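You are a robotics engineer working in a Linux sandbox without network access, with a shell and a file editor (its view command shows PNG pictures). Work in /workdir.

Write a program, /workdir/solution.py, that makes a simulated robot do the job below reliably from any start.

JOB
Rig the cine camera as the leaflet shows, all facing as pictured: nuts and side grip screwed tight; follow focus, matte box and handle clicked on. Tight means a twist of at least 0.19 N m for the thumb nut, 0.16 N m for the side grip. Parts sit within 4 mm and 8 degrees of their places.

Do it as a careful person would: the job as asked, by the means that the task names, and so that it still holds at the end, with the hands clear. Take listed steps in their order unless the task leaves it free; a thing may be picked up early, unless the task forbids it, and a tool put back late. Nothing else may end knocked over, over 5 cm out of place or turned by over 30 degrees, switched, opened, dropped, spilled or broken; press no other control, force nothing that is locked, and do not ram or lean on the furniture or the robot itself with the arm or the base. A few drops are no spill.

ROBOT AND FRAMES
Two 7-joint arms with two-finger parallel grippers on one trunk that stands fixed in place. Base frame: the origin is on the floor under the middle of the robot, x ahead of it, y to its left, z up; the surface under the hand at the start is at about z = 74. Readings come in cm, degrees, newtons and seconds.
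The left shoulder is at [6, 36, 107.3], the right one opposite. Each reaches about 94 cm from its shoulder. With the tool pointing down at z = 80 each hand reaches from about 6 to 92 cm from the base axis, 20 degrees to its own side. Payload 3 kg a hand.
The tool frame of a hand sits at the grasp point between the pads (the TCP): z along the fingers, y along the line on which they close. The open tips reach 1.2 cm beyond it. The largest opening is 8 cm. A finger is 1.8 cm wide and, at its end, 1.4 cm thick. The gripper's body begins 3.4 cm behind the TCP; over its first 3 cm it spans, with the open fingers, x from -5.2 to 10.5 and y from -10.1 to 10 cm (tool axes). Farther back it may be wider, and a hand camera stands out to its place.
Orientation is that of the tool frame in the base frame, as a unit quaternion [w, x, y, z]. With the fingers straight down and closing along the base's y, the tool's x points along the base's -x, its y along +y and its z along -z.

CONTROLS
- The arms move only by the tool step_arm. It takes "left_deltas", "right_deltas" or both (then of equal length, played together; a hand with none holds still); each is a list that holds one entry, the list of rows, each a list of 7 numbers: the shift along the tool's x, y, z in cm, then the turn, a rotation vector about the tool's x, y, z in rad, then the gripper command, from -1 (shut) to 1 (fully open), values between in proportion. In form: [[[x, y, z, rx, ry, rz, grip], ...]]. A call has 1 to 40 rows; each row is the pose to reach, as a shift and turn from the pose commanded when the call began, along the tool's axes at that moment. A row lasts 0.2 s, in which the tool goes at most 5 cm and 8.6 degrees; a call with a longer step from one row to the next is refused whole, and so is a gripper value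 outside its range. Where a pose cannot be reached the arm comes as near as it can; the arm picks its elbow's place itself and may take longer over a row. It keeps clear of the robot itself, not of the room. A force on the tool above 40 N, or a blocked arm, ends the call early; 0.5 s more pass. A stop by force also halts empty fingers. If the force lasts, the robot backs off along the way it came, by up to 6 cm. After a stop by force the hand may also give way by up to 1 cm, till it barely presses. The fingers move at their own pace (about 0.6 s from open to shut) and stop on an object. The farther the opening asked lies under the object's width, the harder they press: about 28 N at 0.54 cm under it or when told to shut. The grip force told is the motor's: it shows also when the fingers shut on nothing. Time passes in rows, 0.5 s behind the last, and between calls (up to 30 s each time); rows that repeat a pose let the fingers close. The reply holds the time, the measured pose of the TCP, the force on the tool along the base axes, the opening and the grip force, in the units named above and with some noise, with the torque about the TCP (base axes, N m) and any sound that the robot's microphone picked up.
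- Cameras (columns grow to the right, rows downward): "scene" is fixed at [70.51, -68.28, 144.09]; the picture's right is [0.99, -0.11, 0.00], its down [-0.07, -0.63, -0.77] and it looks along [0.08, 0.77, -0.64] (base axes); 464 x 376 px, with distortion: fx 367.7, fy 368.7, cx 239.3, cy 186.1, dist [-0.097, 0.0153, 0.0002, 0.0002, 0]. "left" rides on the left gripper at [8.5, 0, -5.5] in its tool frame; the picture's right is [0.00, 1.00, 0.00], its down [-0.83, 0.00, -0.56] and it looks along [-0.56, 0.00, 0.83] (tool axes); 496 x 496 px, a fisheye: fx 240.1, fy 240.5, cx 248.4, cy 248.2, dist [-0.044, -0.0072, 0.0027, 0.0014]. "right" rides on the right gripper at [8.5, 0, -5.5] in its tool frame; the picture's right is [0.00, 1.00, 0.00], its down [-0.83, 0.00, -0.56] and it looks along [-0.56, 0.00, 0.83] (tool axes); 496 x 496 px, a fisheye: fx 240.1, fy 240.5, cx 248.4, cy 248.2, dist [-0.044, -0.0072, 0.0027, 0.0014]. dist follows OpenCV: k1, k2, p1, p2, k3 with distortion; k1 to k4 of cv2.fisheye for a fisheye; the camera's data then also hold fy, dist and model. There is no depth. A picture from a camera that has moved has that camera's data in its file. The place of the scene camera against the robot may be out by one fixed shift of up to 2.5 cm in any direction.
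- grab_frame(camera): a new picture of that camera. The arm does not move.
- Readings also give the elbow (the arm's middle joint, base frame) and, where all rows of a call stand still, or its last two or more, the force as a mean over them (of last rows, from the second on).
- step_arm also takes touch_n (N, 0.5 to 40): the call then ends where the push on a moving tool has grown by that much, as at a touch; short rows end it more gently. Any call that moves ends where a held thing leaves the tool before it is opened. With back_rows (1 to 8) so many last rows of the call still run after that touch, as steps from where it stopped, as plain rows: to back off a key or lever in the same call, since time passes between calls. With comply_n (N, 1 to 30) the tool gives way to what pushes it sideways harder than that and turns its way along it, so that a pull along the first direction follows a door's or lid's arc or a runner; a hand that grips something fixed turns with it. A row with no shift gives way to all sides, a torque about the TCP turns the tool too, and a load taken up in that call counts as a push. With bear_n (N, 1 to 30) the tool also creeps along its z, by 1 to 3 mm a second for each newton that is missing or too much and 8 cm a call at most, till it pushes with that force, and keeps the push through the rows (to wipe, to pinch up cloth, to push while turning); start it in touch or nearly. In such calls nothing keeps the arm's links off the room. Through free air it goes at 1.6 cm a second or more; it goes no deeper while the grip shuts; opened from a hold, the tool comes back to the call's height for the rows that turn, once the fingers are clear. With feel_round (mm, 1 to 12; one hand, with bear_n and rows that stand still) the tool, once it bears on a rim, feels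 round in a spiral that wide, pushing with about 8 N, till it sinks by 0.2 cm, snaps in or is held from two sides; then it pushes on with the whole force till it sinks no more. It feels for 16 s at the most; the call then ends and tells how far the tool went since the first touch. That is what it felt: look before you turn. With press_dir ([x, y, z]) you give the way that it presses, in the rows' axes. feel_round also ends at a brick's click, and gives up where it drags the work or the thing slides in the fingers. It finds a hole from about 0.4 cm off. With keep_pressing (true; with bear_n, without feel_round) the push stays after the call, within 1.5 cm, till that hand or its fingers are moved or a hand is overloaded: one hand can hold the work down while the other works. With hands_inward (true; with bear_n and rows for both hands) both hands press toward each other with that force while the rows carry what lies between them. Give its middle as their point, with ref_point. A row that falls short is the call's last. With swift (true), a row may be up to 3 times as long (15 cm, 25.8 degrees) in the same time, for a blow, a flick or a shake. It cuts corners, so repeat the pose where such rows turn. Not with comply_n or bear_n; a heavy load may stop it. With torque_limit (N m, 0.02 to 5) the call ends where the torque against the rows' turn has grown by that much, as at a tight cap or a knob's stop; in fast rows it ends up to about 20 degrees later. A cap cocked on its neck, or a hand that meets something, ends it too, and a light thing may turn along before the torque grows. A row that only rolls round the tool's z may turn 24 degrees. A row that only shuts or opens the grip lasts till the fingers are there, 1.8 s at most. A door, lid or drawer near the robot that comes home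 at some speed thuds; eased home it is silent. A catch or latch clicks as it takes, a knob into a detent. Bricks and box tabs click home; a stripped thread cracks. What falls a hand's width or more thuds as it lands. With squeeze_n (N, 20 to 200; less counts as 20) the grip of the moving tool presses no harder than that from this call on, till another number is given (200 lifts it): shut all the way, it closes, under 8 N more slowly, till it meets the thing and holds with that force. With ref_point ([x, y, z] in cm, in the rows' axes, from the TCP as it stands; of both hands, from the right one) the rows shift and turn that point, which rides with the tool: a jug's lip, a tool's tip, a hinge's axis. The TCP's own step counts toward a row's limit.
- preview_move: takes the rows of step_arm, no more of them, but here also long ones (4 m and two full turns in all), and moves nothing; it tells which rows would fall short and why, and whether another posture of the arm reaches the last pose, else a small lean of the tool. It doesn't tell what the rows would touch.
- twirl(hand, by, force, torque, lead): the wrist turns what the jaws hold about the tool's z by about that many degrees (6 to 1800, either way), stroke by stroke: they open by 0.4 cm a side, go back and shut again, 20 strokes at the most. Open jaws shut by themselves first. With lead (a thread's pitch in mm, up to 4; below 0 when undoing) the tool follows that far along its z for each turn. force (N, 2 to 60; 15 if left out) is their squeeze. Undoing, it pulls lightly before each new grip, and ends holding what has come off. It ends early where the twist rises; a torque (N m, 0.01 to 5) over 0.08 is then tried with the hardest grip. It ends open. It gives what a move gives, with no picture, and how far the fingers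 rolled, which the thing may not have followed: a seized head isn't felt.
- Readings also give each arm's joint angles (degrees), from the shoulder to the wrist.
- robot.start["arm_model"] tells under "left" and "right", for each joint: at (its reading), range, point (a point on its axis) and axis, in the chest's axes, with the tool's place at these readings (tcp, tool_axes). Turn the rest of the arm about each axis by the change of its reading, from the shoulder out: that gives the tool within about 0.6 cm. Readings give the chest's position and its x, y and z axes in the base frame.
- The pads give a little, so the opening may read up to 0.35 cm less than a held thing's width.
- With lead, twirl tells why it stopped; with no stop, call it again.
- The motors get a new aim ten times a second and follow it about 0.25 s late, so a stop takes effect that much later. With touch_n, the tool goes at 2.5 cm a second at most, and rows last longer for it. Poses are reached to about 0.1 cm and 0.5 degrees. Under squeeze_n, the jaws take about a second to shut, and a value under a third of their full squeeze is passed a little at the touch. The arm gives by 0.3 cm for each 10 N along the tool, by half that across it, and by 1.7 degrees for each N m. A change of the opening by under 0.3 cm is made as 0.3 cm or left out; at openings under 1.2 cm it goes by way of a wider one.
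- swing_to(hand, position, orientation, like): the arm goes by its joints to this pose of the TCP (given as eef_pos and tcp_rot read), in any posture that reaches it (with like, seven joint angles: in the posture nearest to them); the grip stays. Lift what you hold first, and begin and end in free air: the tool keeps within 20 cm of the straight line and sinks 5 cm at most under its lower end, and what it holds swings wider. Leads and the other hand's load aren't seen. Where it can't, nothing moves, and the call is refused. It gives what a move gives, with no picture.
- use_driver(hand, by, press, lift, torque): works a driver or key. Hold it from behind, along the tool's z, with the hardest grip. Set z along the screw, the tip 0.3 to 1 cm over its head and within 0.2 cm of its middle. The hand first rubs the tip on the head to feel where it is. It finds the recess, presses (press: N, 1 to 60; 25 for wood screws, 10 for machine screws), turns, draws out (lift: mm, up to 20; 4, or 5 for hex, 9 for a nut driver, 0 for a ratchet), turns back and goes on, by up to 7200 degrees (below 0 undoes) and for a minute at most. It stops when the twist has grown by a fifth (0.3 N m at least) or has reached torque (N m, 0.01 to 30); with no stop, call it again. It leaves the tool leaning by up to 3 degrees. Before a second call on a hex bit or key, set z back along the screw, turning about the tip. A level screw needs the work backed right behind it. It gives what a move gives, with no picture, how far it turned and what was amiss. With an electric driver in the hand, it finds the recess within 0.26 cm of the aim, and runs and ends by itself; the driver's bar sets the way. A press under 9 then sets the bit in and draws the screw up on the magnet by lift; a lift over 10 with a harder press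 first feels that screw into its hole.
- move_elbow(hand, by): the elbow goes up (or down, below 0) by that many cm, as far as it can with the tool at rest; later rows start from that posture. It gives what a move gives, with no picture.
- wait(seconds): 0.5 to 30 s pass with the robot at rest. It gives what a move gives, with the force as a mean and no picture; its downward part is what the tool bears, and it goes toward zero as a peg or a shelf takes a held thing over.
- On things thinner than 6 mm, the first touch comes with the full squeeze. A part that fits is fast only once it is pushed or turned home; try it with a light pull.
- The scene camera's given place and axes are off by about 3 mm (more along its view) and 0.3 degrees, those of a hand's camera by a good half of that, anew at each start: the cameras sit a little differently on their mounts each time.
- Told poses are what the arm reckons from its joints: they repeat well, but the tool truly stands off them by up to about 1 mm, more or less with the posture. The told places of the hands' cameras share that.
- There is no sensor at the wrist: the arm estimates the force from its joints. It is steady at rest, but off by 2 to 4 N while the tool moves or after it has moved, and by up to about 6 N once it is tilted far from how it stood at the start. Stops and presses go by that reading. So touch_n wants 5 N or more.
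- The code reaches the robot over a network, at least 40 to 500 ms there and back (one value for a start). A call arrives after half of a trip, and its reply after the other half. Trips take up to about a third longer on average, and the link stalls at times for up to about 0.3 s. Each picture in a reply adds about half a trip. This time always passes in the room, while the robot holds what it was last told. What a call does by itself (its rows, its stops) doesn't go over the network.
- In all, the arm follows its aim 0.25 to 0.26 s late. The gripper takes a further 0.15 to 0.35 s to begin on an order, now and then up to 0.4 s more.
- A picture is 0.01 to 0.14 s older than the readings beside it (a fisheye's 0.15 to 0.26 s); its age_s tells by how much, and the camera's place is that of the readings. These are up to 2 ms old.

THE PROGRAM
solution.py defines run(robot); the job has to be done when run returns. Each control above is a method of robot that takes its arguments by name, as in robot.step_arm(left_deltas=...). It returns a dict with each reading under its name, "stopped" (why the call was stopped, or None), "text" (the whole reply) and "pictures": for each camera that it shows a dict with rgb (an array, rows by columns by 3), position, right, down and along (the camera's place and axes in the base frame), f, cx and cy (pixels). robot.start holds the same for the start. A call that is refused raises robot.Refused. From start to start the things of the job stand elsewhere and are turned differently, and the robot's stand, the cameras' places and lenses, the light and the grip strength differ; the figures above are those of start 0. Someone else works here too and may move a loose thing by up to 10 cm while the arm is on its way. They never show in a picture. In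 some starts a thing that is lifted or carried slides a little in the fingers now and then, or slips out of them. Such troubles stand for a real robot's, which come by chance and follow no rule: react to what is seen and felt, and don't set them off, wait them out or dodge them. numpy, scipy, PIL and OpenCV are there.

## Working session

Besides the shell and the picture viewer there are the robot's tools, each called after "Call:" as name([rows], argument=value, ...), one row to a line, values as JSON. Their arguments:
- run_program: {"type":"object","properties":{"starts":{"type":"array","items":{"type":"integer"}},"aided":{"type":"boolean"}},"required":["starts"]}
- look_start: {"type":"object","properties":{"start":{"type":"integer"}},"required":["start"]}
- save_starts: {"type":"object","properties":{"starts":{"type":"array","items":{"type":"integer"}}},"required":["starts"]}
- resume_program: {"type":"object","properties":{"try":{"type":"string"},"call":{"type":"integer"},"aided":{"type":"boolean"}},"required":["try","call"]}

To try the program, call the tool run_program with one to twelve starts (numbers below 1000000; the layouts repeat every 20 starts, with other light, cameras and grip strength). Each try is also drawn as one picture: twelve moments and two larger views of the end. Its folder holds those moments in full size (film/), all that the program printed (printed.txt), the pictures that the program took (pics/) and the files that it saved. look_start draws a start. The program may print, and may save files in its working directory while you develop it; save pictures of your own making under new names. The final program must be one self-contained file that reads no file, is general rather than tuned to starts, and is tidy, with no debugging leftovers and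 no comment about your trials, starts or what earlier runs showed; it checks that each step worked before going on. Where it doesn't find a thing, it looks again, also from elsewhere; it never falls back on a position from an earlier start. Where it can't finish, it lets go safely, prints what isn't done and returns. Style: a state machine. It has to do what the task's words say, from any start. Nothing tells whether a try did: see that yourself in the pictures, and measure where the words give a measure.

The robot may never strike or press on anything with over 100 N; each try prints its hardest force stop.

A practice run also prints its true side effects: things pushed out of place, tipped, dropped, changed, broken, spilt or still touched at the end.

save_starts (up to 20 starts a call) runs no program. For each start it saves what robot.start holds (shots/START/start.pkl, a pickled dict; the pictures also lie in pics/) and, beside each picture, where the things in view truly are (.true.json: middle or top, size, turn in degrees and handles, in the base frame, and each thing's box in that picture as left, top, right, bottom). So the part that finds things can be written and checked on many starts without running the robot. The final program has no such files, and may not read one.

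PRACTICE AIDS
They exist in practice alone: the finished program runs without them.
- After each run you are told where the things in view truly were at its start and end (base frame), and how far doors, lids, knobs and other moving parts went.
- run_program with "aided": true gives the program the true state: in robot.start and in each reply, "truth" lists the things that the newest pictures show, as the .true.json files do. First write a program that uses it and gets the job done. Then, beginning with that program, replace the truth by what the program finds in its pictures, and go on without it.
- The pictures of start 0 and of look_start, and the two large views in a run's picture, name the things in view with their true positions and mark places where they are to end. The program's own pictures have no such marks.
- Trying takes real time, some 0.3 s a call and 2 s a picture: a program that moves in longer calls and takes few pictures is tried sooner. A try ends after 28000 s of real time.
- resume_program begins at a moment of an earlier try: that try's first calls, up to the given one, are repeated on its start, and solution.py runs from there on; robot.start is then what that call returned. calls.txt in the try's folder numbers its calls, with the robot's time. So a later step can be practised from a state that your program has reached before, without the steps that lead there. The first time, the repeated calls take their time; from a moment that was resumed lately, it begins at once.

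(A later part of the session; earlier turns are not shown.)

```bash
cd /workdir; cat src/80_job.py
```

```text
# ---------------------------------------------------------------- the state machine

STATIONS = [[((50, 38), 0), ((68, 38), 0), ((68, 12), 0), ((50, 12), 0)],
            [((44, 54), 0), ((62, 52), 40), ((58, 28), -60), ((72, 24), 0), ((62, 2), 0), ((44, 4), -30)]]


class Job:
    """Each state is a method that does its step, checks it and returns the next state."""

    def __init__(self, robot):
        self.link = Link(robot)
        self.scene = Scene(self.link)
        self.planner = Planner(self.scene)
        self.part, self.move = self.scene.base, None
        self.misses, self.lost = 0, False

    def run(self):
        state = self.survey
        while state:
            try:
                state = state()
            except Trouble as trouble:
                print(f"{self.part.name}: {trouble}")
                self.part.setbacks += 1
                if state == self.grasp:
                    self.part.blamed.append(self.move.pinch)
                self.lost = isinstance(trouble, Lost)
                state = self.recover if self.part.setbacks <= 8 else None
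        self.finish()

    # Motions and checks that several states share.

    def go(self, hand, poses, **options):
        """Play the poses; a stop, a shortfall or a lost load is trouble."""
        reply = hand.play(poses, **options)
        self.check_hold()
        if reply["stopped"] or gap_between(hand.tool, poses[-1])[0] > 1.0:
            raise Trouble(f"the {hand.side} hand was held up: {reply['stopped'] or 'it fell short'}")

    def travel(self, hand, end):
        """Send the other hand home, and bring this one over everything to `end`."""
        other = self.scene.other(hand)
        if gap_between(other.tool, other.home)[0] > 3 and end is not hand.home:
            self.travel(other, other.home)
        legs = self.planner.route(hand, end)
        if not legs and gap_between(hand.tool, hand.home)[0] > 3 and end is not hand.home:
            self.travel(hand, hand.home)
            legs = self.planner.route(hand, end)
        if not legs:
            raise Trouble(f"the {hand.side} hand finds no way")
        across, down = legs
        if len(down) > 3:
            self.go(hand, across)
            self.go(hand, down, touch_n=12)
        else:
            self.go(hand, across + down)
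        hand.trim()

    def look_from(self, hand, tool):
        """A view from that pose, or from as much higher as the rig asks."""
        scene = self.scene
        hanging = lowest(gripper(tool, 8) + scene.load(hand, tool))
        top = max((apply(place, shape.corners)[:, 2].max() for shape, place in scene.bodies()), default=0)
        self.travel(hand, shifted(tool, max(0, top + 3 - hanging) * UP))
        return scene.look(hand)

    def look_round(self, spot):
        """Views of one spot from several sides."""
        hand = self.scene.hands[int(spot[1] < 0)]
        tools = [pose((*spot[:2], 99), turn("z", hand.sign * yaw) @ DOWN) @ pose((4, 0, 0)) for yaw in (70, -50, -150)]
        return [self.look_from(hand, tool) for tool in tools if hand.reaches(backed(tool, -STANDOFF))]

    def check_hold(self):
        hold = self.scene.hold
        if hold and not hold.firm():
            self.scene.hold = None
            if hold.part is not self.scene.base:
                hold.part.place = hold.where()
                hold.part.lose()
            raise Trouble("it slipped out of the fingers")

    def open_hand(self, opening):
        hold = self.scene.hold
        self.scene.put(hold.part, hold.where())
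        self.scene.hold = None
        hold.hand.open_to(opening)

    def close_hand(self):
        pinch, hand = self.move.pinch, self.move.hand
        opening = hand.asked
        hand.open_to(8 if pinch.inside else 0)
        if abs(hand.opening - pinch.width) > 0.5:
            hand.open_to(opening)
            raise Trouble("the fingers didn't close on it")

    def draw_back(self, hand):
        near, far = backed(hand.aim, 1.5), backed(hand.aim, STANDOFF)
        self.go(hand, between(hand.aim, near, 0, 0.75) + between(near, far, 0, 2) + [far])

    def let_go(self, opening):
        self.open_hand(opening)
        self.draw_back(self.move.hand)

    def lower(self):
        """Put what is held straight down on whatever is under it."""
        if self.scene.hold:
            hand = self.scene.hold.hand
            drop = lowest(self.scene.load(hand, hand.tool) + gripper(hand.tool, hand.opening)) - TABLE + 1
            hand.play(between(hand.aim, shifted(hand.aim, -drop * UP), 0, 0.25),
                      touch_n=22 if self.part is self.scene.base else 7)
            self.let_go(self.move.parting)

    def divert(self):
        """Make a free spot of the table the held part's goal."""
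        move, kind = copy.copy(self.move), self.part.kind
        rest = np.argmax([place[2, :3] @ self.scene.hold.where()[2, :3] for place in kind.rests])
        if next(self.planner.placings(self.part, move, rest), None) is not None:
            self.move = move

    def seated(self):
        """Whether the held part is down on its seat, or on the start of its thread."""
        part = self.part
        x, y, z = (inverse(self.move.goal) @ self.scene.hold.where())[:3, 3]
        return np.hypot(x, y) < 0.7 and z < part.thread + min(0.5, 0.55 * (part.entry - part.thread))

    def over_goal(self, height):
        return self.scene.hold.tool_for(self.move.goal @ pose((0, 0, height)))

    # The states.

    def survey(self):
        """Look over the whole table, from other stations after a miss, and find all things."""
        scene, part, views = self.scene, self.part, []
        for hand in scene.hands:
            for (x, y), yaw in STATIONS[self.misses % len(STATIONS)]:
                views.append(self.look_from(hand, pose((x, hand.sign * y, 103), turn("z", hand.sign * yaw) @ DOWN)))
        if part.place is None and part.last is not None:
            views += self.look_round(part.last)
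        if scene.ground is None:
            for hand in scene.hands:
                hand.calibrate(views)
        self.misses += 1
        scene.take_stock(views)
        if part.place is None:
            raise Trouble("it isn't to be seen")
        self.misses -= 1
        if scene.hold:
            return self.bring
        scene.check_rig(views)
        return None if all(part.mounted for part in scene.parts) else self.choose

    def choose(self):
        """Go on with the leaflet's next part; after the last one, look the rig over."""
        part = self.part = next((part for part in self.scene.parts if not part.mounted), self.part)
        if part.mounted or part.place is None:
            return self.survey
        if part.fastened and part.sits(part.place):
            part.place, part.mounted = part.seat_near(part.place), True
            return self.choose
        return self.plan

    def plan(self):
        part, planner = self.part, self.planner
        if part is self.scene.base:
            goal = planner.base_goal() if part.setbacks < 5 else None
            self.move = None if goal is None else planner.base_move(goal)
            if self.move is None:
                part.mounted = True
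                return self.choose
        else:
            self.move = planner.mounting(part, part.place) or planner.parking(part)
            if self.move is None:
                self.part, self.move = planner.clearing(part)
            if self.move is None:
                part.doubt()
                raise Trouble("no hand can take it as it lies")
        return self.approach

    def approach(self):
        """Stand the open hand off the part and make sure of the part's place."""
        part, move, hand = self.part, self.move, self.move.hand
        planned = part.place
        hand.open_to(move.opening)
        self.travel(hand, backed(planned @ move.grip, STANDOFF))
        if not self.scene.refit_loose(part, [self.scene.look(hand)]):
            if part is not self.scene.base:
                part.doubt()
            raise Trouble("it is no longer where it was seen")
        part.place = min((part.place @ twin for twin in part.kind.twins()),
                         key=lambda place: gap_between(place, planned)[1])
        distance, angle = gap_between(planned, part.place)
        return self.plan if distance > 1.2 or angle > 20 else self.grasp

    def grasp(self):
        part, move, hand = self.part, self.move, self.move.hand
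        tool = part.place @ move.grip
        self.go(hand, between(hand.aim, backed(tool, STANDOFF - 1)))
        near = backed(tool, 1)
        hand.play(between(hand.aim, near, 0, 0.5) + between(near, tool, 0, 0.25) + [tool], touch_n=7)
        if gap_between(hand.tool, tool)[0] > 0.4:
            raise Trouble("the fingers met something on the way to it")
        self.close_hand()
        self.scene.hold = Hold(hand, part)
        if move.path:
            return self.shift_base
        if move.mounts and (part.clicks or part.winding) and self.seated():
            return self.fasten
        part.fastened, part.wound = False, 0
        self.go(hand, between(hand.aim, shifted(hand.aim, 2.4 * UP), 0, 0.5), touch_n=20)
        return self.bring

    def shift_base(self):
        """Carry the base just over the trays' rims, or drag it, and see where it has come to stand."""
        move, hand, hold = self.move, self.move.hand, self.scene.hold
        lift = 2.3 * UP * move.pinch.inside
        self.go(hand, between(hand.aim, shifted(hand.aim, lift), 0, 0.4)
                + [shifted(hold.tool_for(place), lift) for place in move.path])
        self.go(hand, between(hand.aim, hold.tool_for(move.goal), 0, 0.4) + [hold.tool_for(move.goal)])
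        self.let_go(move.parting)
        if not self.scene.refit_rig([self.scene.look(hand)], 0.8):
            raise Trouble("it isn't where it was set down")
        return self.choose

    def bring(self):
        return self.align if self.move.mounts else self.set_down

    def set_down(self):
        """Put the part on a free spot of the table, to take it anew."""
        scene, move, hand = self.scene, self.move, self.move.hand
        self.travel(hand, shifted(scene.hold.tool_for(move.goal), 5 * UP))
        scene.refit_held([scene.look(hand)])
        tool = scene.hold.tool_for(move.goal)
        self.go(hand, between(hand.aim, shifted(tool, 1.5 * UP), None, 1.0))
        hand.play(between(hand.aim, shifted(tool, -0.6 * UP), 0, 0.15), touch_n=6)
        self.check_hold()
        self.let_go(move.parting)
        self.part.place = self.part.kind.tidied(self.part.place)
        if not scene.refit_loose(self.part, [scene.look(hand)]):
            raise Trouble("it didn't stay where it was set down")
        return self.choose

    def align(self):
        """Hover over the seat and look, till the part hangs right above it."""
        scene, part, move, hand = self.scene, self.part, self.move, self.move.hand
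        views = []
        for attempt in range(5):
            move.goal = part.seat_near(move.goal)
            hover = self.over_goal(part.entry + (0.6 if attempt else 3.5))
            if attempt:
                self.go(hand, between(hand.aim, hover, None, 0.5) + [hover], touch_n=8)
                hand.trim()
            else:
                self.travel(hand, hover)
            views = views[-1:] + [scene.look(hand)]
            if not scene.refit_rig(views, 0.15 if attempt else 0.4):
                raise Lost("the rig is no longer where it was seen")
            if part.host is not scene.base:
                fit = scene.fit(part.host, part.host.place, views, (0.08, 0.08, 0.05, 0.4, 0.4, 0.8))
                part.host.place = fit.place if fit.merit > FAINT else part.host.place
            scene.refit_held(views)
            move.goal = part.seat_near(move.goal)
            distance, angle = gap_between(hand.tool, self.over_goal(part.entry + 0.6))
            if attempt and distance < 0.4 and angle < 2.5:
                return self.insert
        raise Trouble("it doesn't come to hang over its seat")

    def insert(self):
        """Lower the part onto its seat; where it lands on a rim, feel for the way in."""
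        part, hand = self.part, self.move.hand
        self.link.sounds.clear()
        hand.settle(self.over_goal(part.entry + 0.35))
        heights = part.entry - 0.3, min(part.entry - 0.3, part.thread + 0.5), part.thread - 0.45
        marks = [hand.aim] + [self.over_goal(height) for height in heights]
        hand.play([tool for a, b, step in zip(marks, marks[1:], (0.15, 0.5, 0.15)) for tool in between(a, b, 0, step)],
                  touch_n=7)
        self.check_hold()
        if not self.seated():
            down = -hand.aim[:3, :3].T @ self.move.goal[:3, 2]
            hand.play([hand.aim] * 2, feel_round=4, bear_n=12, press_dir=down.tolist())
            self.check_hold()
        if not self.seated():
            raise Trouble("it doesn't go onto its seat")
        return self.fasten

    def fasten(self):
        """Screw or click the part on; a catch under it that has sprung open is pushed home too."""
        if self.part.winding:
            return self.screw
        return self.click if self.part.clicks or self.link.last_catch() == "pop" else self.release

    def click(self):
        """Push the part home till its catch is heard, or holds against a light pull."""
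        hand = self.move.hand
        rest = hand.tool
        for depth in (1.15, 1.6):
            if self.link.last_catch() in (None, "pop"):
                hand.play(between(hand.aim, shifted(rest, -depth * UP), 0, 0.15), touch_n=30)
                hand.play(between(hand.aim, shifted(rest, -0.1 * UP), 0, 0.5))
                self.check_hold()
        if self.part.clicks and self.link.last_catch() in (None, "pop"):
            rest = hand.tool
            if not hand.play(between(hand.aim, shifted(rest, 0.8 * UP), 0, 0.1), touch_n=9)["stopped"]:
                raise Trouble("it didn't click")
            hand.settle(rest)
        return self.release

    def screw(self):
        """Turn the part down its thread stroke by stroke, then on in short strokes till two in a row find it tight."""
        part, move, hand = self.part, self.move, self.move.hand
        wide = move.pinch.width + 0.9
        self.open_hand(wide)
        tool = pose(apply(move.goal, move.pinch.centre) - 0.15 * UP, turn("z", heading(hand.tool) + 180) @ DOWN)
        axis, half = self.planner.stroke(hand, part, tool, wide)
        tight = 0
        while tight < 2:
            if part.wound > part.winding + 540:
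                part.wound = part.winding
                raise Trouble("it doesn't come tight")
            sweep = np.clip(part.winding - part.wound, 45, 2 * half)
            hand.roll(axis, -half, 22)
            self.close_hand()
            if part.wound >= part.winding:
                stopped = hand.roll(axis, 18 - half, 3, torque_limit=part.torque + 0.04)["stopped"]
                tight = tight + 1 if stopped else 0
            hand.roll(backed(axis, -part.thread * sweep / part.winding), sweep - half, 16 if sweep > 45 else 7)
            hand.open_to(wide)
            part.wound += sweep
        return self.release

    def release(self):
        """Let go, and see that the part sits at its seat."""
        scene, part, hand = self.scene, self.part, self.move.hand
        if scene.hold:
            self.open_hand(self.move.parting)
        part.place, part.fastened = self.move.goal, True
        self.draw_back(hand)
        fit = scene.at_seat(part, [scene.look(hand)])
        if fit.merit < FAINT or not part.sits(fit.place):
            part.lose()
            raise Trouble("it isn't seen at its seat")
        part.mounted = True
        return self.choose

    def recover(self):
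        """After trouble: get the hand clear, then try again with what it holds, or see anew where everything is."""
        scene, part, hold = self.scene, self.part, self.scene.hold
        hand = self.move.hand if self.move else None
        if hold and part is scene.base:
            self.lower()
        elif hold:
            if hand.play(between(hand.aim, shifted(hand.aim, 2.5 * UP), 0, 0.25), touch_n=12)["stopped"]:
                self.check_hold()
                self.lower()
        elif hand and hand.aim[2, 3] < 100 and hand.arm.follow([backed(hand.aim, 4)], hand.joints):
            hand.play(between(hand.aim, backed(hand.aim, 4), 0, 0.8))
        if self.lost or not scene.hold:
            return self.survey
        hold.tries += 1
        if hold.tries > 2 and part.kind.upright:
            self.divert()
        return self.bring

    def finish(self):
        """Put down what is held, take both hands clear and tell what is left to do."""
        steps = [self.divert, self.set_down] if self.scene.hold and self.part is not self.scene.base else []
        steps += [self.lower] + [lambda hand=hand: self.travel(hand, hand.home) for hand in self.scene.hands]
        for step in steps:
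            try:
                step()
            except Trouble as trouble:
                print(trouble)
        left = [part.name for part in self.scene.parts[1:] if not part.mounted]
        print("Not done: " + ", ".join(left) if left else "The camera is rigged.")


def run(robot):
    Job(robot).run()
```

```bash
cd /workdir; cat src/60_scene.py src/70_plan.py
```

```text
# ---------------------------------------------------------------- the leaflet and the scene

class Part:
    """One thing of the job.

    `seat` is its place in the frame of its `host`.  `entry` is the height over the seat at which it
    first meets the host, and `bearing` the side of the rig from which the hand's camera should watch.
    A screwed part slides on down to `thread` over its seat, is turned home by `winding` degrees,
    and is tight at `torque`.
    """

    def __init__(self, name, kind, host=None, seat=(0, 0, 0), entry=0.0, bearing=0, clicks=False, winding=0, torque=0.0):
        self.name, self.kind, self.host, self.seat = name, kind, host, pose(seat)
        self.entry, self.bearing, self.clicks, self.winding, self.torque = entry, bearing, clicks, winding, torque
        self.thread = 0.6 if winding else 0.0
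        self.leeway = 1 if winding else 47 if kind.fold == 2 else 17
        self.place = self.last = None
        self.fastened = self.mounted = False
        self.wound, self.setbacks, self.doubted, self.blamed = 0, 0, [], []

    @property
    def body(self):
        return self.kind.shape, self.place

    @property
    def centre(self):
        return apply(self.place, self.kind.shape.centre)

    def lose(self):
        """Forget the part's place, so that it is searched for anew."""
        self.last, self.place = self.centre, None

    def doubt(self):
        """Lose the part, and think less of finding it at the same place again."""
        self.lose()
        self.doubted = self.doubted[-2:] + [self.last]

    def credit(self, fit):
        """A fit's merit, weighed with how likely the part is to lie so."""
        centre = apply(fit.place, self.kind.shape.centre)
        suspect = any(np.linalg.norm(centre - spot) < 2 for spot in self.doubted)
        far = self.last is not None and np.linalg.norm((centre - self.last)[:2]) > 25
        return fit.merit * (1.15 if tilt(fit.place) < 25 else 1) * (0.6 if suspect else 1) * (0.75 if far else 1)

    def seats(self):
        return [self.host.place @ self.seat @ twin for twin in self.kind.twins()]

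    def seat_near(self, place):
        return min(self.seats(), key=lambda seat: gap_between(seat, place)[1])

    def sits(self, place):
        """Whether the part is at its seat when it is at that place."""
        seat, top = self.seat_near(place), self.kind.pinches[0].centre
        angle = gap_between(seat, place)[1] if self.kind.fold else tilt(inverse(seat) @ place)
        return np.linalg.norm(apply(seat, top) - apply(place, top)) < 0.35 and angle < 5


def leaflet():
    """The base, then the parts in the order of the leaflet's steps."""
    base = Part("rod base", BASE)
    matte = Part("matte box", MATTE, base, (-10.65, 0, 1.95), 1.4, 180, clicks=True)
    plate = Part("top plate", PLATE, base, (2.73, 0, 11.17), 1.9, -90)
    handle = Part("top handle", HANDLE, plate, (2.1, 0, 0.77), 0.95, 0, clicks=True)
    return [base,
            Part("follow focus", FOCUS, base, (-4.73, 0, 1.98), 1.4, 90, clicks=True),
            Part("side grip", GRIP, base, (10.96, -7.5, 0.98), 1.22, -90, winding=1440, torque=0.16),
            *(Part("cage post", POST, base, (4.83, side * 4.2, 3.97), 9.1, side * 90) for side in BOTH),
            Part("cine camera", CAMERA, base, (2.43, 0, 3.97), 0.55, 180),
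            matte,
            Part("teal filter", TEAL_FILTER, matte, (1.78, 0, 2.63), 7.97, 180),
            Part("orange filter", ORANGE_FILTER, matte, (-0.01, 0, 2.63), 7.97, 180),
            plate,
            *(Part("thumb nut", NUT, base, (4.83, side * 4.2, 11.94), 1.1, side * 90, winding=2190, torque=0.19)
              for side in BOTH),
            Part("microphone", MIC, plate, (-2.2, 4.0, 0.77), 0.95, 0),
            Part("battery", BATTERY, base, (10.62, 0, 3.97), 1.4, -90),
            handle,
            Part("field monitor", MONITOR, handle, (0, 0, 4.98), 0.95, -90)]


class Hold:
    """A part in a hand: `place` is its pose in the tool frame, `width` the opening on it."""

    def __init__(self, hand, part):
        self.hand, self.part, self.width, self.tries = hand, part, hand.opening, 0
        self.place = inverse(hand.tool) @ part.place

    def firm(self):
        return abs(self.hand.opening - self.width) < 0.6 and "left the tool" not in self.hand.link.reading["text"]

    def tool_for(self, place):
        return place @ inverse(self.place)

    def where(self):
        return self.hand.tool @ self.place


class Scene:
    """What is known of the table, and the looks that keep it up to date."""

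    def __init__(self, link):
        self.hands = [Hand(link, side) for side in ("left", "right")]
        self.parts = leaflet()
        self.base = self.parts[0]
        self.ground = self.hold = None

    def other(self, hand):
        return self.hands[hand is self.hands[0]]

    def rig(self):
        return [self.base] + [part for part in self.parts[1:] if part.mounted]

    def bodies(self, *skipped):
        """The things whose places are known, without the one that is held."""
        return [part.body for part in self.parts
                if part.place is not None and part not in skipped and not (self.hold and self.hold.part is part)]

    def load(self, hand, tool):
        return [(self.hold.part.kind.shape, tool @ self.hold.place)] if self.hold and self.hold.hand is hand else []

    def look(self, hand):
        view = hand.look()
        view.hands = [body for each in self.hands for body in gripper(each.tool, each.opening)]
        view.bodies = view.hands + [body for each in self.hands for body in self.load(each, each.tool)]
        view.balance(self.bodies(), self.ground)
        return view

    def fit(self, part, guess, views, spread):
        others = self.bodies(part)
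        return Fit(part.kind.shape, guess, views, np.array(spread), others).judge(views, others)

    def put(self, part, place):
        """Note where a part is; the base takes the mounted parts along."""
        if part is self.base:
            for other in self.rig()[1:]:
                other.place = place @ inverse(part.place) @ other.place
        part.place = place

    def refit_rig(self, views, spread):
        """Fit the base with all that is on it; returns whether it is there."""
        rig, back = self.rig(), inverse(self.base.place)
        shape = Shape([solid.moved(back @ part.place) for part in rig for solid in part.kind.shape.solids])
        level = pose((*self.base.place[:2, 3], TABLE), turn("z", heading(self.base.place)))
        others = self.bodies(*rig)
        fit = Fit(shape, level, views, np.array([spread, spread, 0.08, 0.15, 0.15, 4 * spread]), others)
        if fit.judge(views, others).merit > FAINT:
            self.put(self.base, fit.place)
        return fit.merit > FAINT

    def refit_loose(self, part, views, need=LIKELY):
        """Fit a loose part near its known place; returns whether it is there."""
        if part is self.base:
            return self.refit_rig(views, 0.5)
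        place = part.place
        standing = tilt(place) < 0.01 and place[2, 3] < TABLE + 0.75
        if standing:
            place = pose((*place[:2, 3], self.ground.level(place[:3, 3])), place[:3, :3])
        rock = 0.5 if standing else 3
        fit = self.fit(part, place, views, (0.4, 0.4, 0.12 if standing else 0.2, rock, rock, 3))
        if fit.merit > need:
            part.place = part.kind.tidied(fit.place)
        return fit.merit > need

    def refit_held(self, views):
        """Fit the held part in the tool frame: as it was gripped, unless it has plainly slid."""
        hold, seen = self.hold, []
        for view in views:
            view = copy.copy(view)
            view.bodies = view.hands + self.bodies()
            seen.append(view.moved(inverse(view.tool)))
        pivot = inverse(hold.place)[:3, 3]
        shape = hold.part.kind.shape.about(pivot)
        stayed, slid = (Fit(shape, pose(rot=hold.place[:3, :3]), seen, np.array(spread))
                        for spread in ((0.05, 0.08, 0.04, 0.5, 3, 1.2), (0.4, 0.1, 0.4, 1.5, 7, 2)))
        fit = slid if slid.score > 1.2 * stayed.score + 0.02 else stayed
        if fit.score > FAINT:
            hold.place = fit.place @ pose(-pivot)

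    def at_seat(self, part, views):
        """The fit of a part that should be at its seat."""
        return self.fit(part, part.seats()[0], views, (0.15, 0.15, 0.15, 1.5, 1.5, 1.5))

    def take_stock(self, views):
        """Bring all places up to date from views of the whole table."""
        if self.ground is None:
            rough = Ground(views, [])
            for view in views:
                view.balance([], rough)
        ground = self.ground or Ground(views, [])
        if self.base.place is not None and not self.refit_rig(views, 0.5) and not self.find_rig(views):
            raise Lost("the rod base isn't to be seen")
        loose = [part for part in self.parts if not part.mounted and not (self.hold and self.hold.part is part)]
        for part in loose:
            if part.place is not None and part is not self.base:
                near = nearest_views(views, part.centre)
                if not near or not self.refit_loose(part, near, CLEAR):
                    part.lose()
        missing = sorted((part for part in loose if part.place is None), key=lambda part: SEARCH_ORDER.index(part.kind))
        search = missing and Search(views, ground, self.bodies())
        for need in (CLEAR, LIKELY):
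            for part in missing:
                fit = part.place is None and self.seek(part, search)
                if fit and fit.merit > need:
                    part.place = part.kind.tidied(fit.place)
        if self.ground is None or not self.base.mounted:
            self.ground = Ground(views, self.bodies())

    def candidates(self, part, search):
        """Lists of fits for a part, from its likelier ways to lie to the less likely ones."""
        kind, others = part.kind, self.bodies(part)
        if part.last is not None and part.host.mounted:
            yield [self.at_seat(part, search.views)]
        yield search.fits(kind, [shifted(kind.rests[0], lift * UP) for lift in {0, kind.perch}], others)
        yield search.fits(kind, kind.rests[1:], others)
        if part.last is not None:
            yield Rummage(search.views, self.ground, others, part.last).fits(kind, kind.tumbles(), others)

    def seek(self, part, search):
        """The most credible fit of a part, or None."""
        fits = []
        for more in self.candidates(part, search):
            fits += more
            if max(map(part.credit, fits), default=0) > SURE:
                break
        return max(fits, key=part.credit, default=None)

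    def find_rig(self, views):
        rig, back = self.rig(), inverse(self.base.place)
        kind = Kind([solid.moved(back @ part.place) for part in rig for solid in part.kind.shape.solids], [])
        fits = Search(views, self.ground, []).fits(kind, kind.rests[:1], self.bodies(*rig))
        fit = max(fits, key=lambda fit: fit.merit, default=None)
        if fit and fit.merit > FAINT:
            self.put(self.base, kind.tidied(fit.place))
            return self.refit_rig(views, 0.3)
        return False

    def check_rig(self, views):
        """Take a part off the list of mounted ones where it is plainly somewhere else."""
        for part in self.rig()[1:]:
            near = nearest_views(views, part.centre)
            fit = near and self.at_seat(part, near)
            if fit and (fit.merit < FAINT or not part.sits(fit.place)):
                part.last = part.centre
                fit = self.seek(part, Search(views, self.ground, self.bodies(part)))
                if part.credit(fit) > SURE and not part.sits(fit.place):
                    part.place, part.mounted = part.kind.tidied(fit.place), False


SEARCH_ORDER = [BASE, ORANGE_FILTER, TEAL_FILTER, BATTERY, CAMERA, POST, GRIP, HANDLE, MATTE, FOCUS, NUT, PLATE, MIC,
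                MONITOR]


# ---------------------------------------------------------------- planning

STANDOFF = 7.0


class Move:
    """A hand takes a part with its tool at `grip` in the part's frame, and brings it to `goal`."""

    def __init__(self, hand, pinch, grip, goal, mounts):
        self.hand, self.pinch, self.grip, self.goal, self.mounts = hand, pinch, grip, goal, mounts
        self.opening = self.parting = self.path = None


class Planner:
    """Chooses hands, grips, places and routes that keep clear of everything known."""

    def __init__(self, scene):
        self.scene = scene
        self.random = np.random.default_rng(0)
        self.ignored = []

    def usable(self, grips, place, floor=None):
        """Those of the grips that are open to a part at that place, drawn back as far as the floor asks."""
        floor = self.scene.ground.level(place[:3, 3]) if floor is None else floor
        for number, (pinch, grip) in enumerate(grips):
            tool = place @ grip
            if lean(tool) < 62 and abs(tool[2, 1]) < 0.38:
                short = floor + 0.15 - lowest(gripper(tool, pinch.openings[-1]))
                grip = backed(grip, max(0, short / -tool[2, 2]))
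                if pinch.shallowness(grip) < 0.9:
                    yield number, pinch, grip

    def opening(self, hand, part, place, pinch, grip, margin):
        """The widest opening at which the hand gets to the grip and away again, or None."""
        scene = self.scene
        if not part.kind.admits(pinch, grip):
            return None
        others = scene.bodies(part, *self.ignored) + scene.ground.rims + gripper(scene.other(hand).home, 8)
        for opening in pinch.openings:
            bodies = [body for by in (0, 2, 4.5, STANDOFF) for body in gripper(backed(place @ grip, by), opening)]
            if clearance(bodies, others, margin) >= margin and scene.ground.headroom(bodies) > 0 \
                    and clearance(bodies, [(part.kind.shape, place)], 0.03) >= 0.03:
                return opening
        return None

    def can_take(self, part, place, move):
        move.opening = self.opening(move.hand, part, place, move.pinch, move.grip, 0.2)
        return move.opening and move.hand.reaches(place @ move.grip)

    def can_leave(self, part, move):
        move.parting = self.opening(move.hand, part, move.goal, move.pinch, move.grip, 0.04)
        return move.parting and move.hand.reaches(move.goal @ move.grip)

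    def effort(self, part, pinch, hand, *tools):
        """A price for that pinch with the hand at these poses; after setbacks chance has a say in it."""
        return sum(0.002 * lean(tool) ** 2 + 0.03 * lean(tool) + hand.strain(tool) for tool in tools) \
            + pinch.price + 5 * part.blamed.count(pinch) + self.random.uniform(0, 3 * part.setbacks)

    def mounting(self, part, place):
        """A move that takes the part from that place straight to its seat, or None."""
        options = []
        for (_, pinch, grip), hand in itertools.product(self.usable(part.kind.grips, place), self.scene.hands):
            if pinch.mounts and lean(grip) <= part.leeway and hand.strain(place @ grip) < 20 \
                    and self.opening(hand, part, place, pinch, grip, 0.2):
                for seat in part.seats():
                    watch = abs(wrap(heading(inverse(self.scene.base.place) @ seat @ grip) - part.bearing))
                    cost = self.effort(part, pinch, hand, place @ grip, seat @ grip) + 0.2 * lean(grip) + 0.04 * watch \
                        + abs(spin_between(place, seat)) * (0.1 if part.kind.fold else 0.01)
                    options.append((cost, Move(hand, pinch, grip, seat, True)))
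        options.sort(key=lambda option: option[0])
        return next((move for _, move in options[:60] if self.can_take(part, place, move) and self.can_leave(part, move)), None)

    def hops(self, part):
        """For each rest how many more regrasps it takes to mount the part, and the grips it allows."""
        kind = part.kind
        allowed = [{number: grip for number, _, grip in self.usable(kind.all_grips, rest, 0)} for rest in kind.rests]
        hops = {rest: 0 for rest, grips in enumerate(allowed) if kind.stands(rest)
                and any(kind.all_grips[n][0].mounts and lean(grips[n]) <= part.leeway for n in grips)}
        for count in (1, 2):
            hops = {rest: count for rest, grips in enumerate(allowed)
                    if kind.stands(rest) and any(grips.keys() & allowed[done] for done in hops)} | hops
        return hops, allowed

    def spots(self, part, hand):
        """Free places on the table, the handiest first."""
        ground = self.scene.ground
        free = distance_transform_edt(~ground.grid.footprint(self.scene.bodies(part)))[::5, ::5] * ground.grid.size
        cells, room = ground.grid.cells[::5, ::5], ground.room[::5, ::5]
        cost = 0.5 * np.maximum(np.abs(np.linalg.norm(cells - hand.shoulder, axis=-1) - 56) - 8, 0) - np.minimum(free, 12) \
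            - np.minimum(room, 7) + 0.15 * np.linalg.norm(cells - part.place[:2, 3], axis=-1)
        fit = (room > 3) & (free > 5)
        return cells[fit][np.argsort(cost[fit])[:8]]

    def parking(self, part):
        """A move that sets the part down where it can be taken better, or None."""
        kind = part.kind
        hops, allowed = self.hops(part)
        options = []
        for number, pinch, grip in self.usable(kind.all_grips, part.place):
            for rest, hand in itertools.product(hops, self.scene.hands):
                if number in allowed[rest]:
                    drawn = max(grip, allowed[rest][number], key=pinch.shallowness)
                    cost = 20 * hops[rest] + self.effort(part, pinch, hand, part.place @ drawn) \
                        + 0.002 * lean(kind.rests[rest] @ drawn) ** 2 + 3 * pinch.shallowness(drawn)
                    options.append((cost, Move(hand, pinch, drawn, None, False), rest))
        options.sort(key=lambda option: option[0])
        takes = ((move, rest) for _, move, rest in options if self.can_take(part, part.place, move))
        return next((move for move, rest in itertools.islice(takes, 4) for goal in self.placings(part, move, rest)
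                     if hops[rest] or self.mounting(part, goal)), None)

    def placings(self, part, move, rest):
        """Lead the move to one free spot of the table after another, and yield each such goal."""
        kind, move.mounts = part.kind, False
        for spot in self.spots(part, move.hand):
            goals = [pose((*spot, TABLE), turn("z", yaw)) @ kind.rests[rest] for yaw in range(0, 360, 30)]
            for move.goal in sorted(goals, key=lambda goal: abs(spin_between(part.place @ move.grip, goal @ move.grip))):
                if self.scene.ground.margin(apply(move.goal, kind.shape.corners)) > 0.5 and self.can_leave(part, move):
                    yield move.goal

    def clearing(self, part):
        """A loose neighbour that is in the way of taking the part, and a move that sets it aside."""
        loose = [other for other in self.scene.parts if not other.mounted and other is not part and other.place is not None]
        for other in sorted(loose, key=lambda other: clearance([other.body], [part.body], 12))[:4]:
            self.ignored = [other]
            helps = self.mounting(part, part.place) or self.parking(part)
            self.ignored = []
            move = helps and self.parking(other)
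            if move:
                return other, move
        return part, None

    def route(self, hand, end):
        """Poses from the hand's aim up and across over everything, and poses from there down to `end`; or None."""
        scene, start = self.scene, hand.aim
        others = scene.bodies() + gripper(scene.other(hand).tool, 8)
        step = 3.0 if scene.load(hand, start) else 4.5

        def movers(tool):
            return gripper(tool, hand.opening) + scene.load(hand, tool)

        def clear(tool, floor):
            bodies = movers(tool)
            return lowest(bodies) > floor and clearance(bodies, others, 1.5) >= 1.5 \
                and (scene.ground is None or scene.ground.headroom(bodies) > 1.5)

        outward = np.r_[unit((start + end)[:2, 3] / 2 - hand.shoulder), 0]
        for bow, spin in itertools.product((0, 10, -10), both_ways(spin_between(start, end))):
            far = np.linalg.norm((end - start)[:2, 3]) > 4 or abs(spin) > 25 or bow
            misses = 0
            for height in np.arange(min(start[2, 3], end[2, 3]), 120, 2.0):
                first, last = (shifted(tool, max(0, height - tool[2, 3]) * UP) for tool in (start, end))
                across = between(first, last, spin, step, 8, bow * outward)
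                if misses < 4 and all(clear(tool, TABLE + (11.5 if far else 1.5)) for tool in [first, last] + across):
                    legs = between(start, first, 0, step) + [first] + across + [last], between(last, end, 0, 0.5) + [end]
                    if hand.arm.follow(legs[0] + legs[1][::-8][::-1], hand.joints, 6):
                        return legs
                    misses += 1
        return None

    def stroke(self, hand, part, tool, opening):
        """The widest free roll round a screw: the hand's pose in the middle of it, and half its angle."""
        others, room = self.scene.bodies(part), []
        for way in BOTH:
            angle, joints = 0, hand.joints
            while angle < 200:
                rolled = tool @ pose(rot=turn("z", way * (angle + 5)))
                track = hand.arm.follow([rolled], joints, 15)
                if not track or clearance(gripper(rolled, opening), others, 0.25) < 0.25:
                    break
                angle, joints = angle + 5, track[0]
            room.append(angle)
        half = min(100, sum(room) / 2)
        return tool @ pose(rot=turn("z", np.clip(0, half - room[0], room[1] - half))), half

    # The base is first brought to where both hands can work on it.

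    def base_room(self):
        """A map of the distance to the loose parts and the leaflet, and points that cover the base."""
        scene, grid = self.scene, self.scene.ground.grid
        taken = grid.footprint(scene.bodies(*scene.rig())) | (scene.ground.tall > 0) | ~scene.ground.top
        wire = BASE.shape.wire
        return distance_transform_edt(~taken) * grid.size, wire[np.unique(np.round(wire[:, :2] / 1.5), axis=0, return_index=True)[1]]

    def base_price(self, cells, yaw, room, cover):
        """How ill the base would stand at these places: out of reach, cramped or on a tray."""
        ground, spin = self.scene.ground, turn("z", yaw)[:2, :2].T
        sole = np.array([(x, y) for x in np.linspace(-10.5, 13.4, 13) for y in (-5, 5)] + [(9.4, -9.1), (12.5, -9.1)])
        margin = ground.margin(cells[:, None] + sole @ spin)
        gap = room[ground.grid.index(cells[:, None] + cover[:, :2] @ spin)].min(-1)
        reach = np.max([np.linalg.norm(cells + at @ spin - hand.shoulder, axis=-1)
                        for hand in self.scene.hands for at in np.array([(-8, 0), (11, 0)])], 0)
        return 0.5 * np.maximum(reach - 72, 0) + 0.1 * np.maximum(54 - cells[:, 0], 0) + 0.05 * abs(wrap(yaw + 90)) + 2 * np.maximum(2.5 - margin, 0) \
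            + np.maximum(4 - gap, 0) + 30 * (margin < 0.6) + 30 * (gap < 1.2)

    def base_goal(self):
        """The best place for the base, or None where it stands well enough."""
        grid, place = self.scene.ground.grid, self.scene.base.place
        room, cover = self.base_room()
        cells = grid.cells[(np.abs(grid.cells - (62, 0)) < (20, 22)).all(-1)]
        prices = {yaw: self.base_price(cells, yaw, room, cover) for yaw in range(-180, 180, 10)}
        yaw = min(prices, key=lambda yaw: prices[yaw].min())
        if self.base_price(place[None, :2, 3], heading(place), room, cover)[0] < prices[yaw].min() + 2:
            return None
        return pose((*cells[prices[yaw].argmin()], TABLE), turn("z", yaw))

    def base_paths(self, goal):
        """Ways for the base to its goal, turning either way, the roomier one first."""
        grid, place = self.scene.ground.grid, self.scene.base.place
        room, cover = self.base_room()
        short = wrap(heading(goal) - heading(place))
        found = []
        for spin in both_ways(short)[:1 + (abs(short) > 100)]:
            ends = np.array([(*place[:2, 3], 0), (*goal[:2, 3], spin)])
            tries = []
            for _ in range(400):
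                shares = np.sort(self.random.uniform(-0.4, 1.4, (2, 2)).clip(0, 1), axis=0)[:, [0, 0, 1]]
                middle = ends[0] + shares * (ends[1] - ends[0]) + self.random.normal(size=(2, 3)) * (3, 2, 0)
                corners = np.vstack([ends[0], middle, ends[1]])
                track = np.vstack([np.linspace(a, b, int(np.linalg.norm((b - a) / (1.5, 1.5, 6))) + 2)[1:]
                                   for a, b in zip(corners, corners[1:])])
                spun = np.exp(1j * np.radians(track[:, 2:] + heading(place))) * (cover[:, 0] + 1j * cover[:, 1])
                gaps = room[grid.index(track[:, None, :2] + np.stack([spun.real, spun.imag], -1))].min(-1)
                tries.append((np.sum(1 + 60 * np.exp(-1.2 * gaps) + 300 * (gaps < 0.6)) + 2 * (track[:, 0] - ends[:, 0].max()).clip(0).sum(), track))
            found.append(min(tries, key=lambda pair: pair[0]))
        return [[pose((x, y, TABLE), turn("z", heading(place) + spin)) for x, y, spin in track]
                for _, track in sorted(found, key=lambda pair: pair[0])]

    def base_move(self, goal):
        """A move that carries the base to its goal or, out of reach for that, drags it nearer."""
        base = self.scene.base
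        nearer = shifted(base.place, 10 * unit(goal[:3, 3] - base.place[:3, 3]))
        ways = [(True, path) for path in self.base_paths(goal)] + [(False, between(base.place, nearer, 0, 1.0))]
        for lifts, path in ways:
            options = [(self.effort(base, pinch, hand, base.place @ grip, path[-1] @ grip) + 0.5 * lean(grip), hand, pinch, grip)
                       for _, pinch, grip in self.usable(BASE.grips, base.place, TABLE + (3.9 if lifts else 1.0))
                       for hand in self.scene.hands if pinch.inside == lifts and lean(grip) < (20 if lifts else 35)]
            for _, hand, pinch, grip in sorted(options, key=lambda option: option[0]):
                move = Move(hand, pinch, grip, path[-1], False)
                move.path, others = path, self.scene.bodies(*self.scene.rig())
                if self.can_take(base, base.place, move) and self.can_leave(base, move) \
                        and hand.arm.follow([place @ grip for place in path], hand.reaches(base.place @ grip)[0]) \
                        and all(clearance(gripper(place @ grip, 5), others, 0.5) >= 0.5 for place in path):
                    return move
        return None
```

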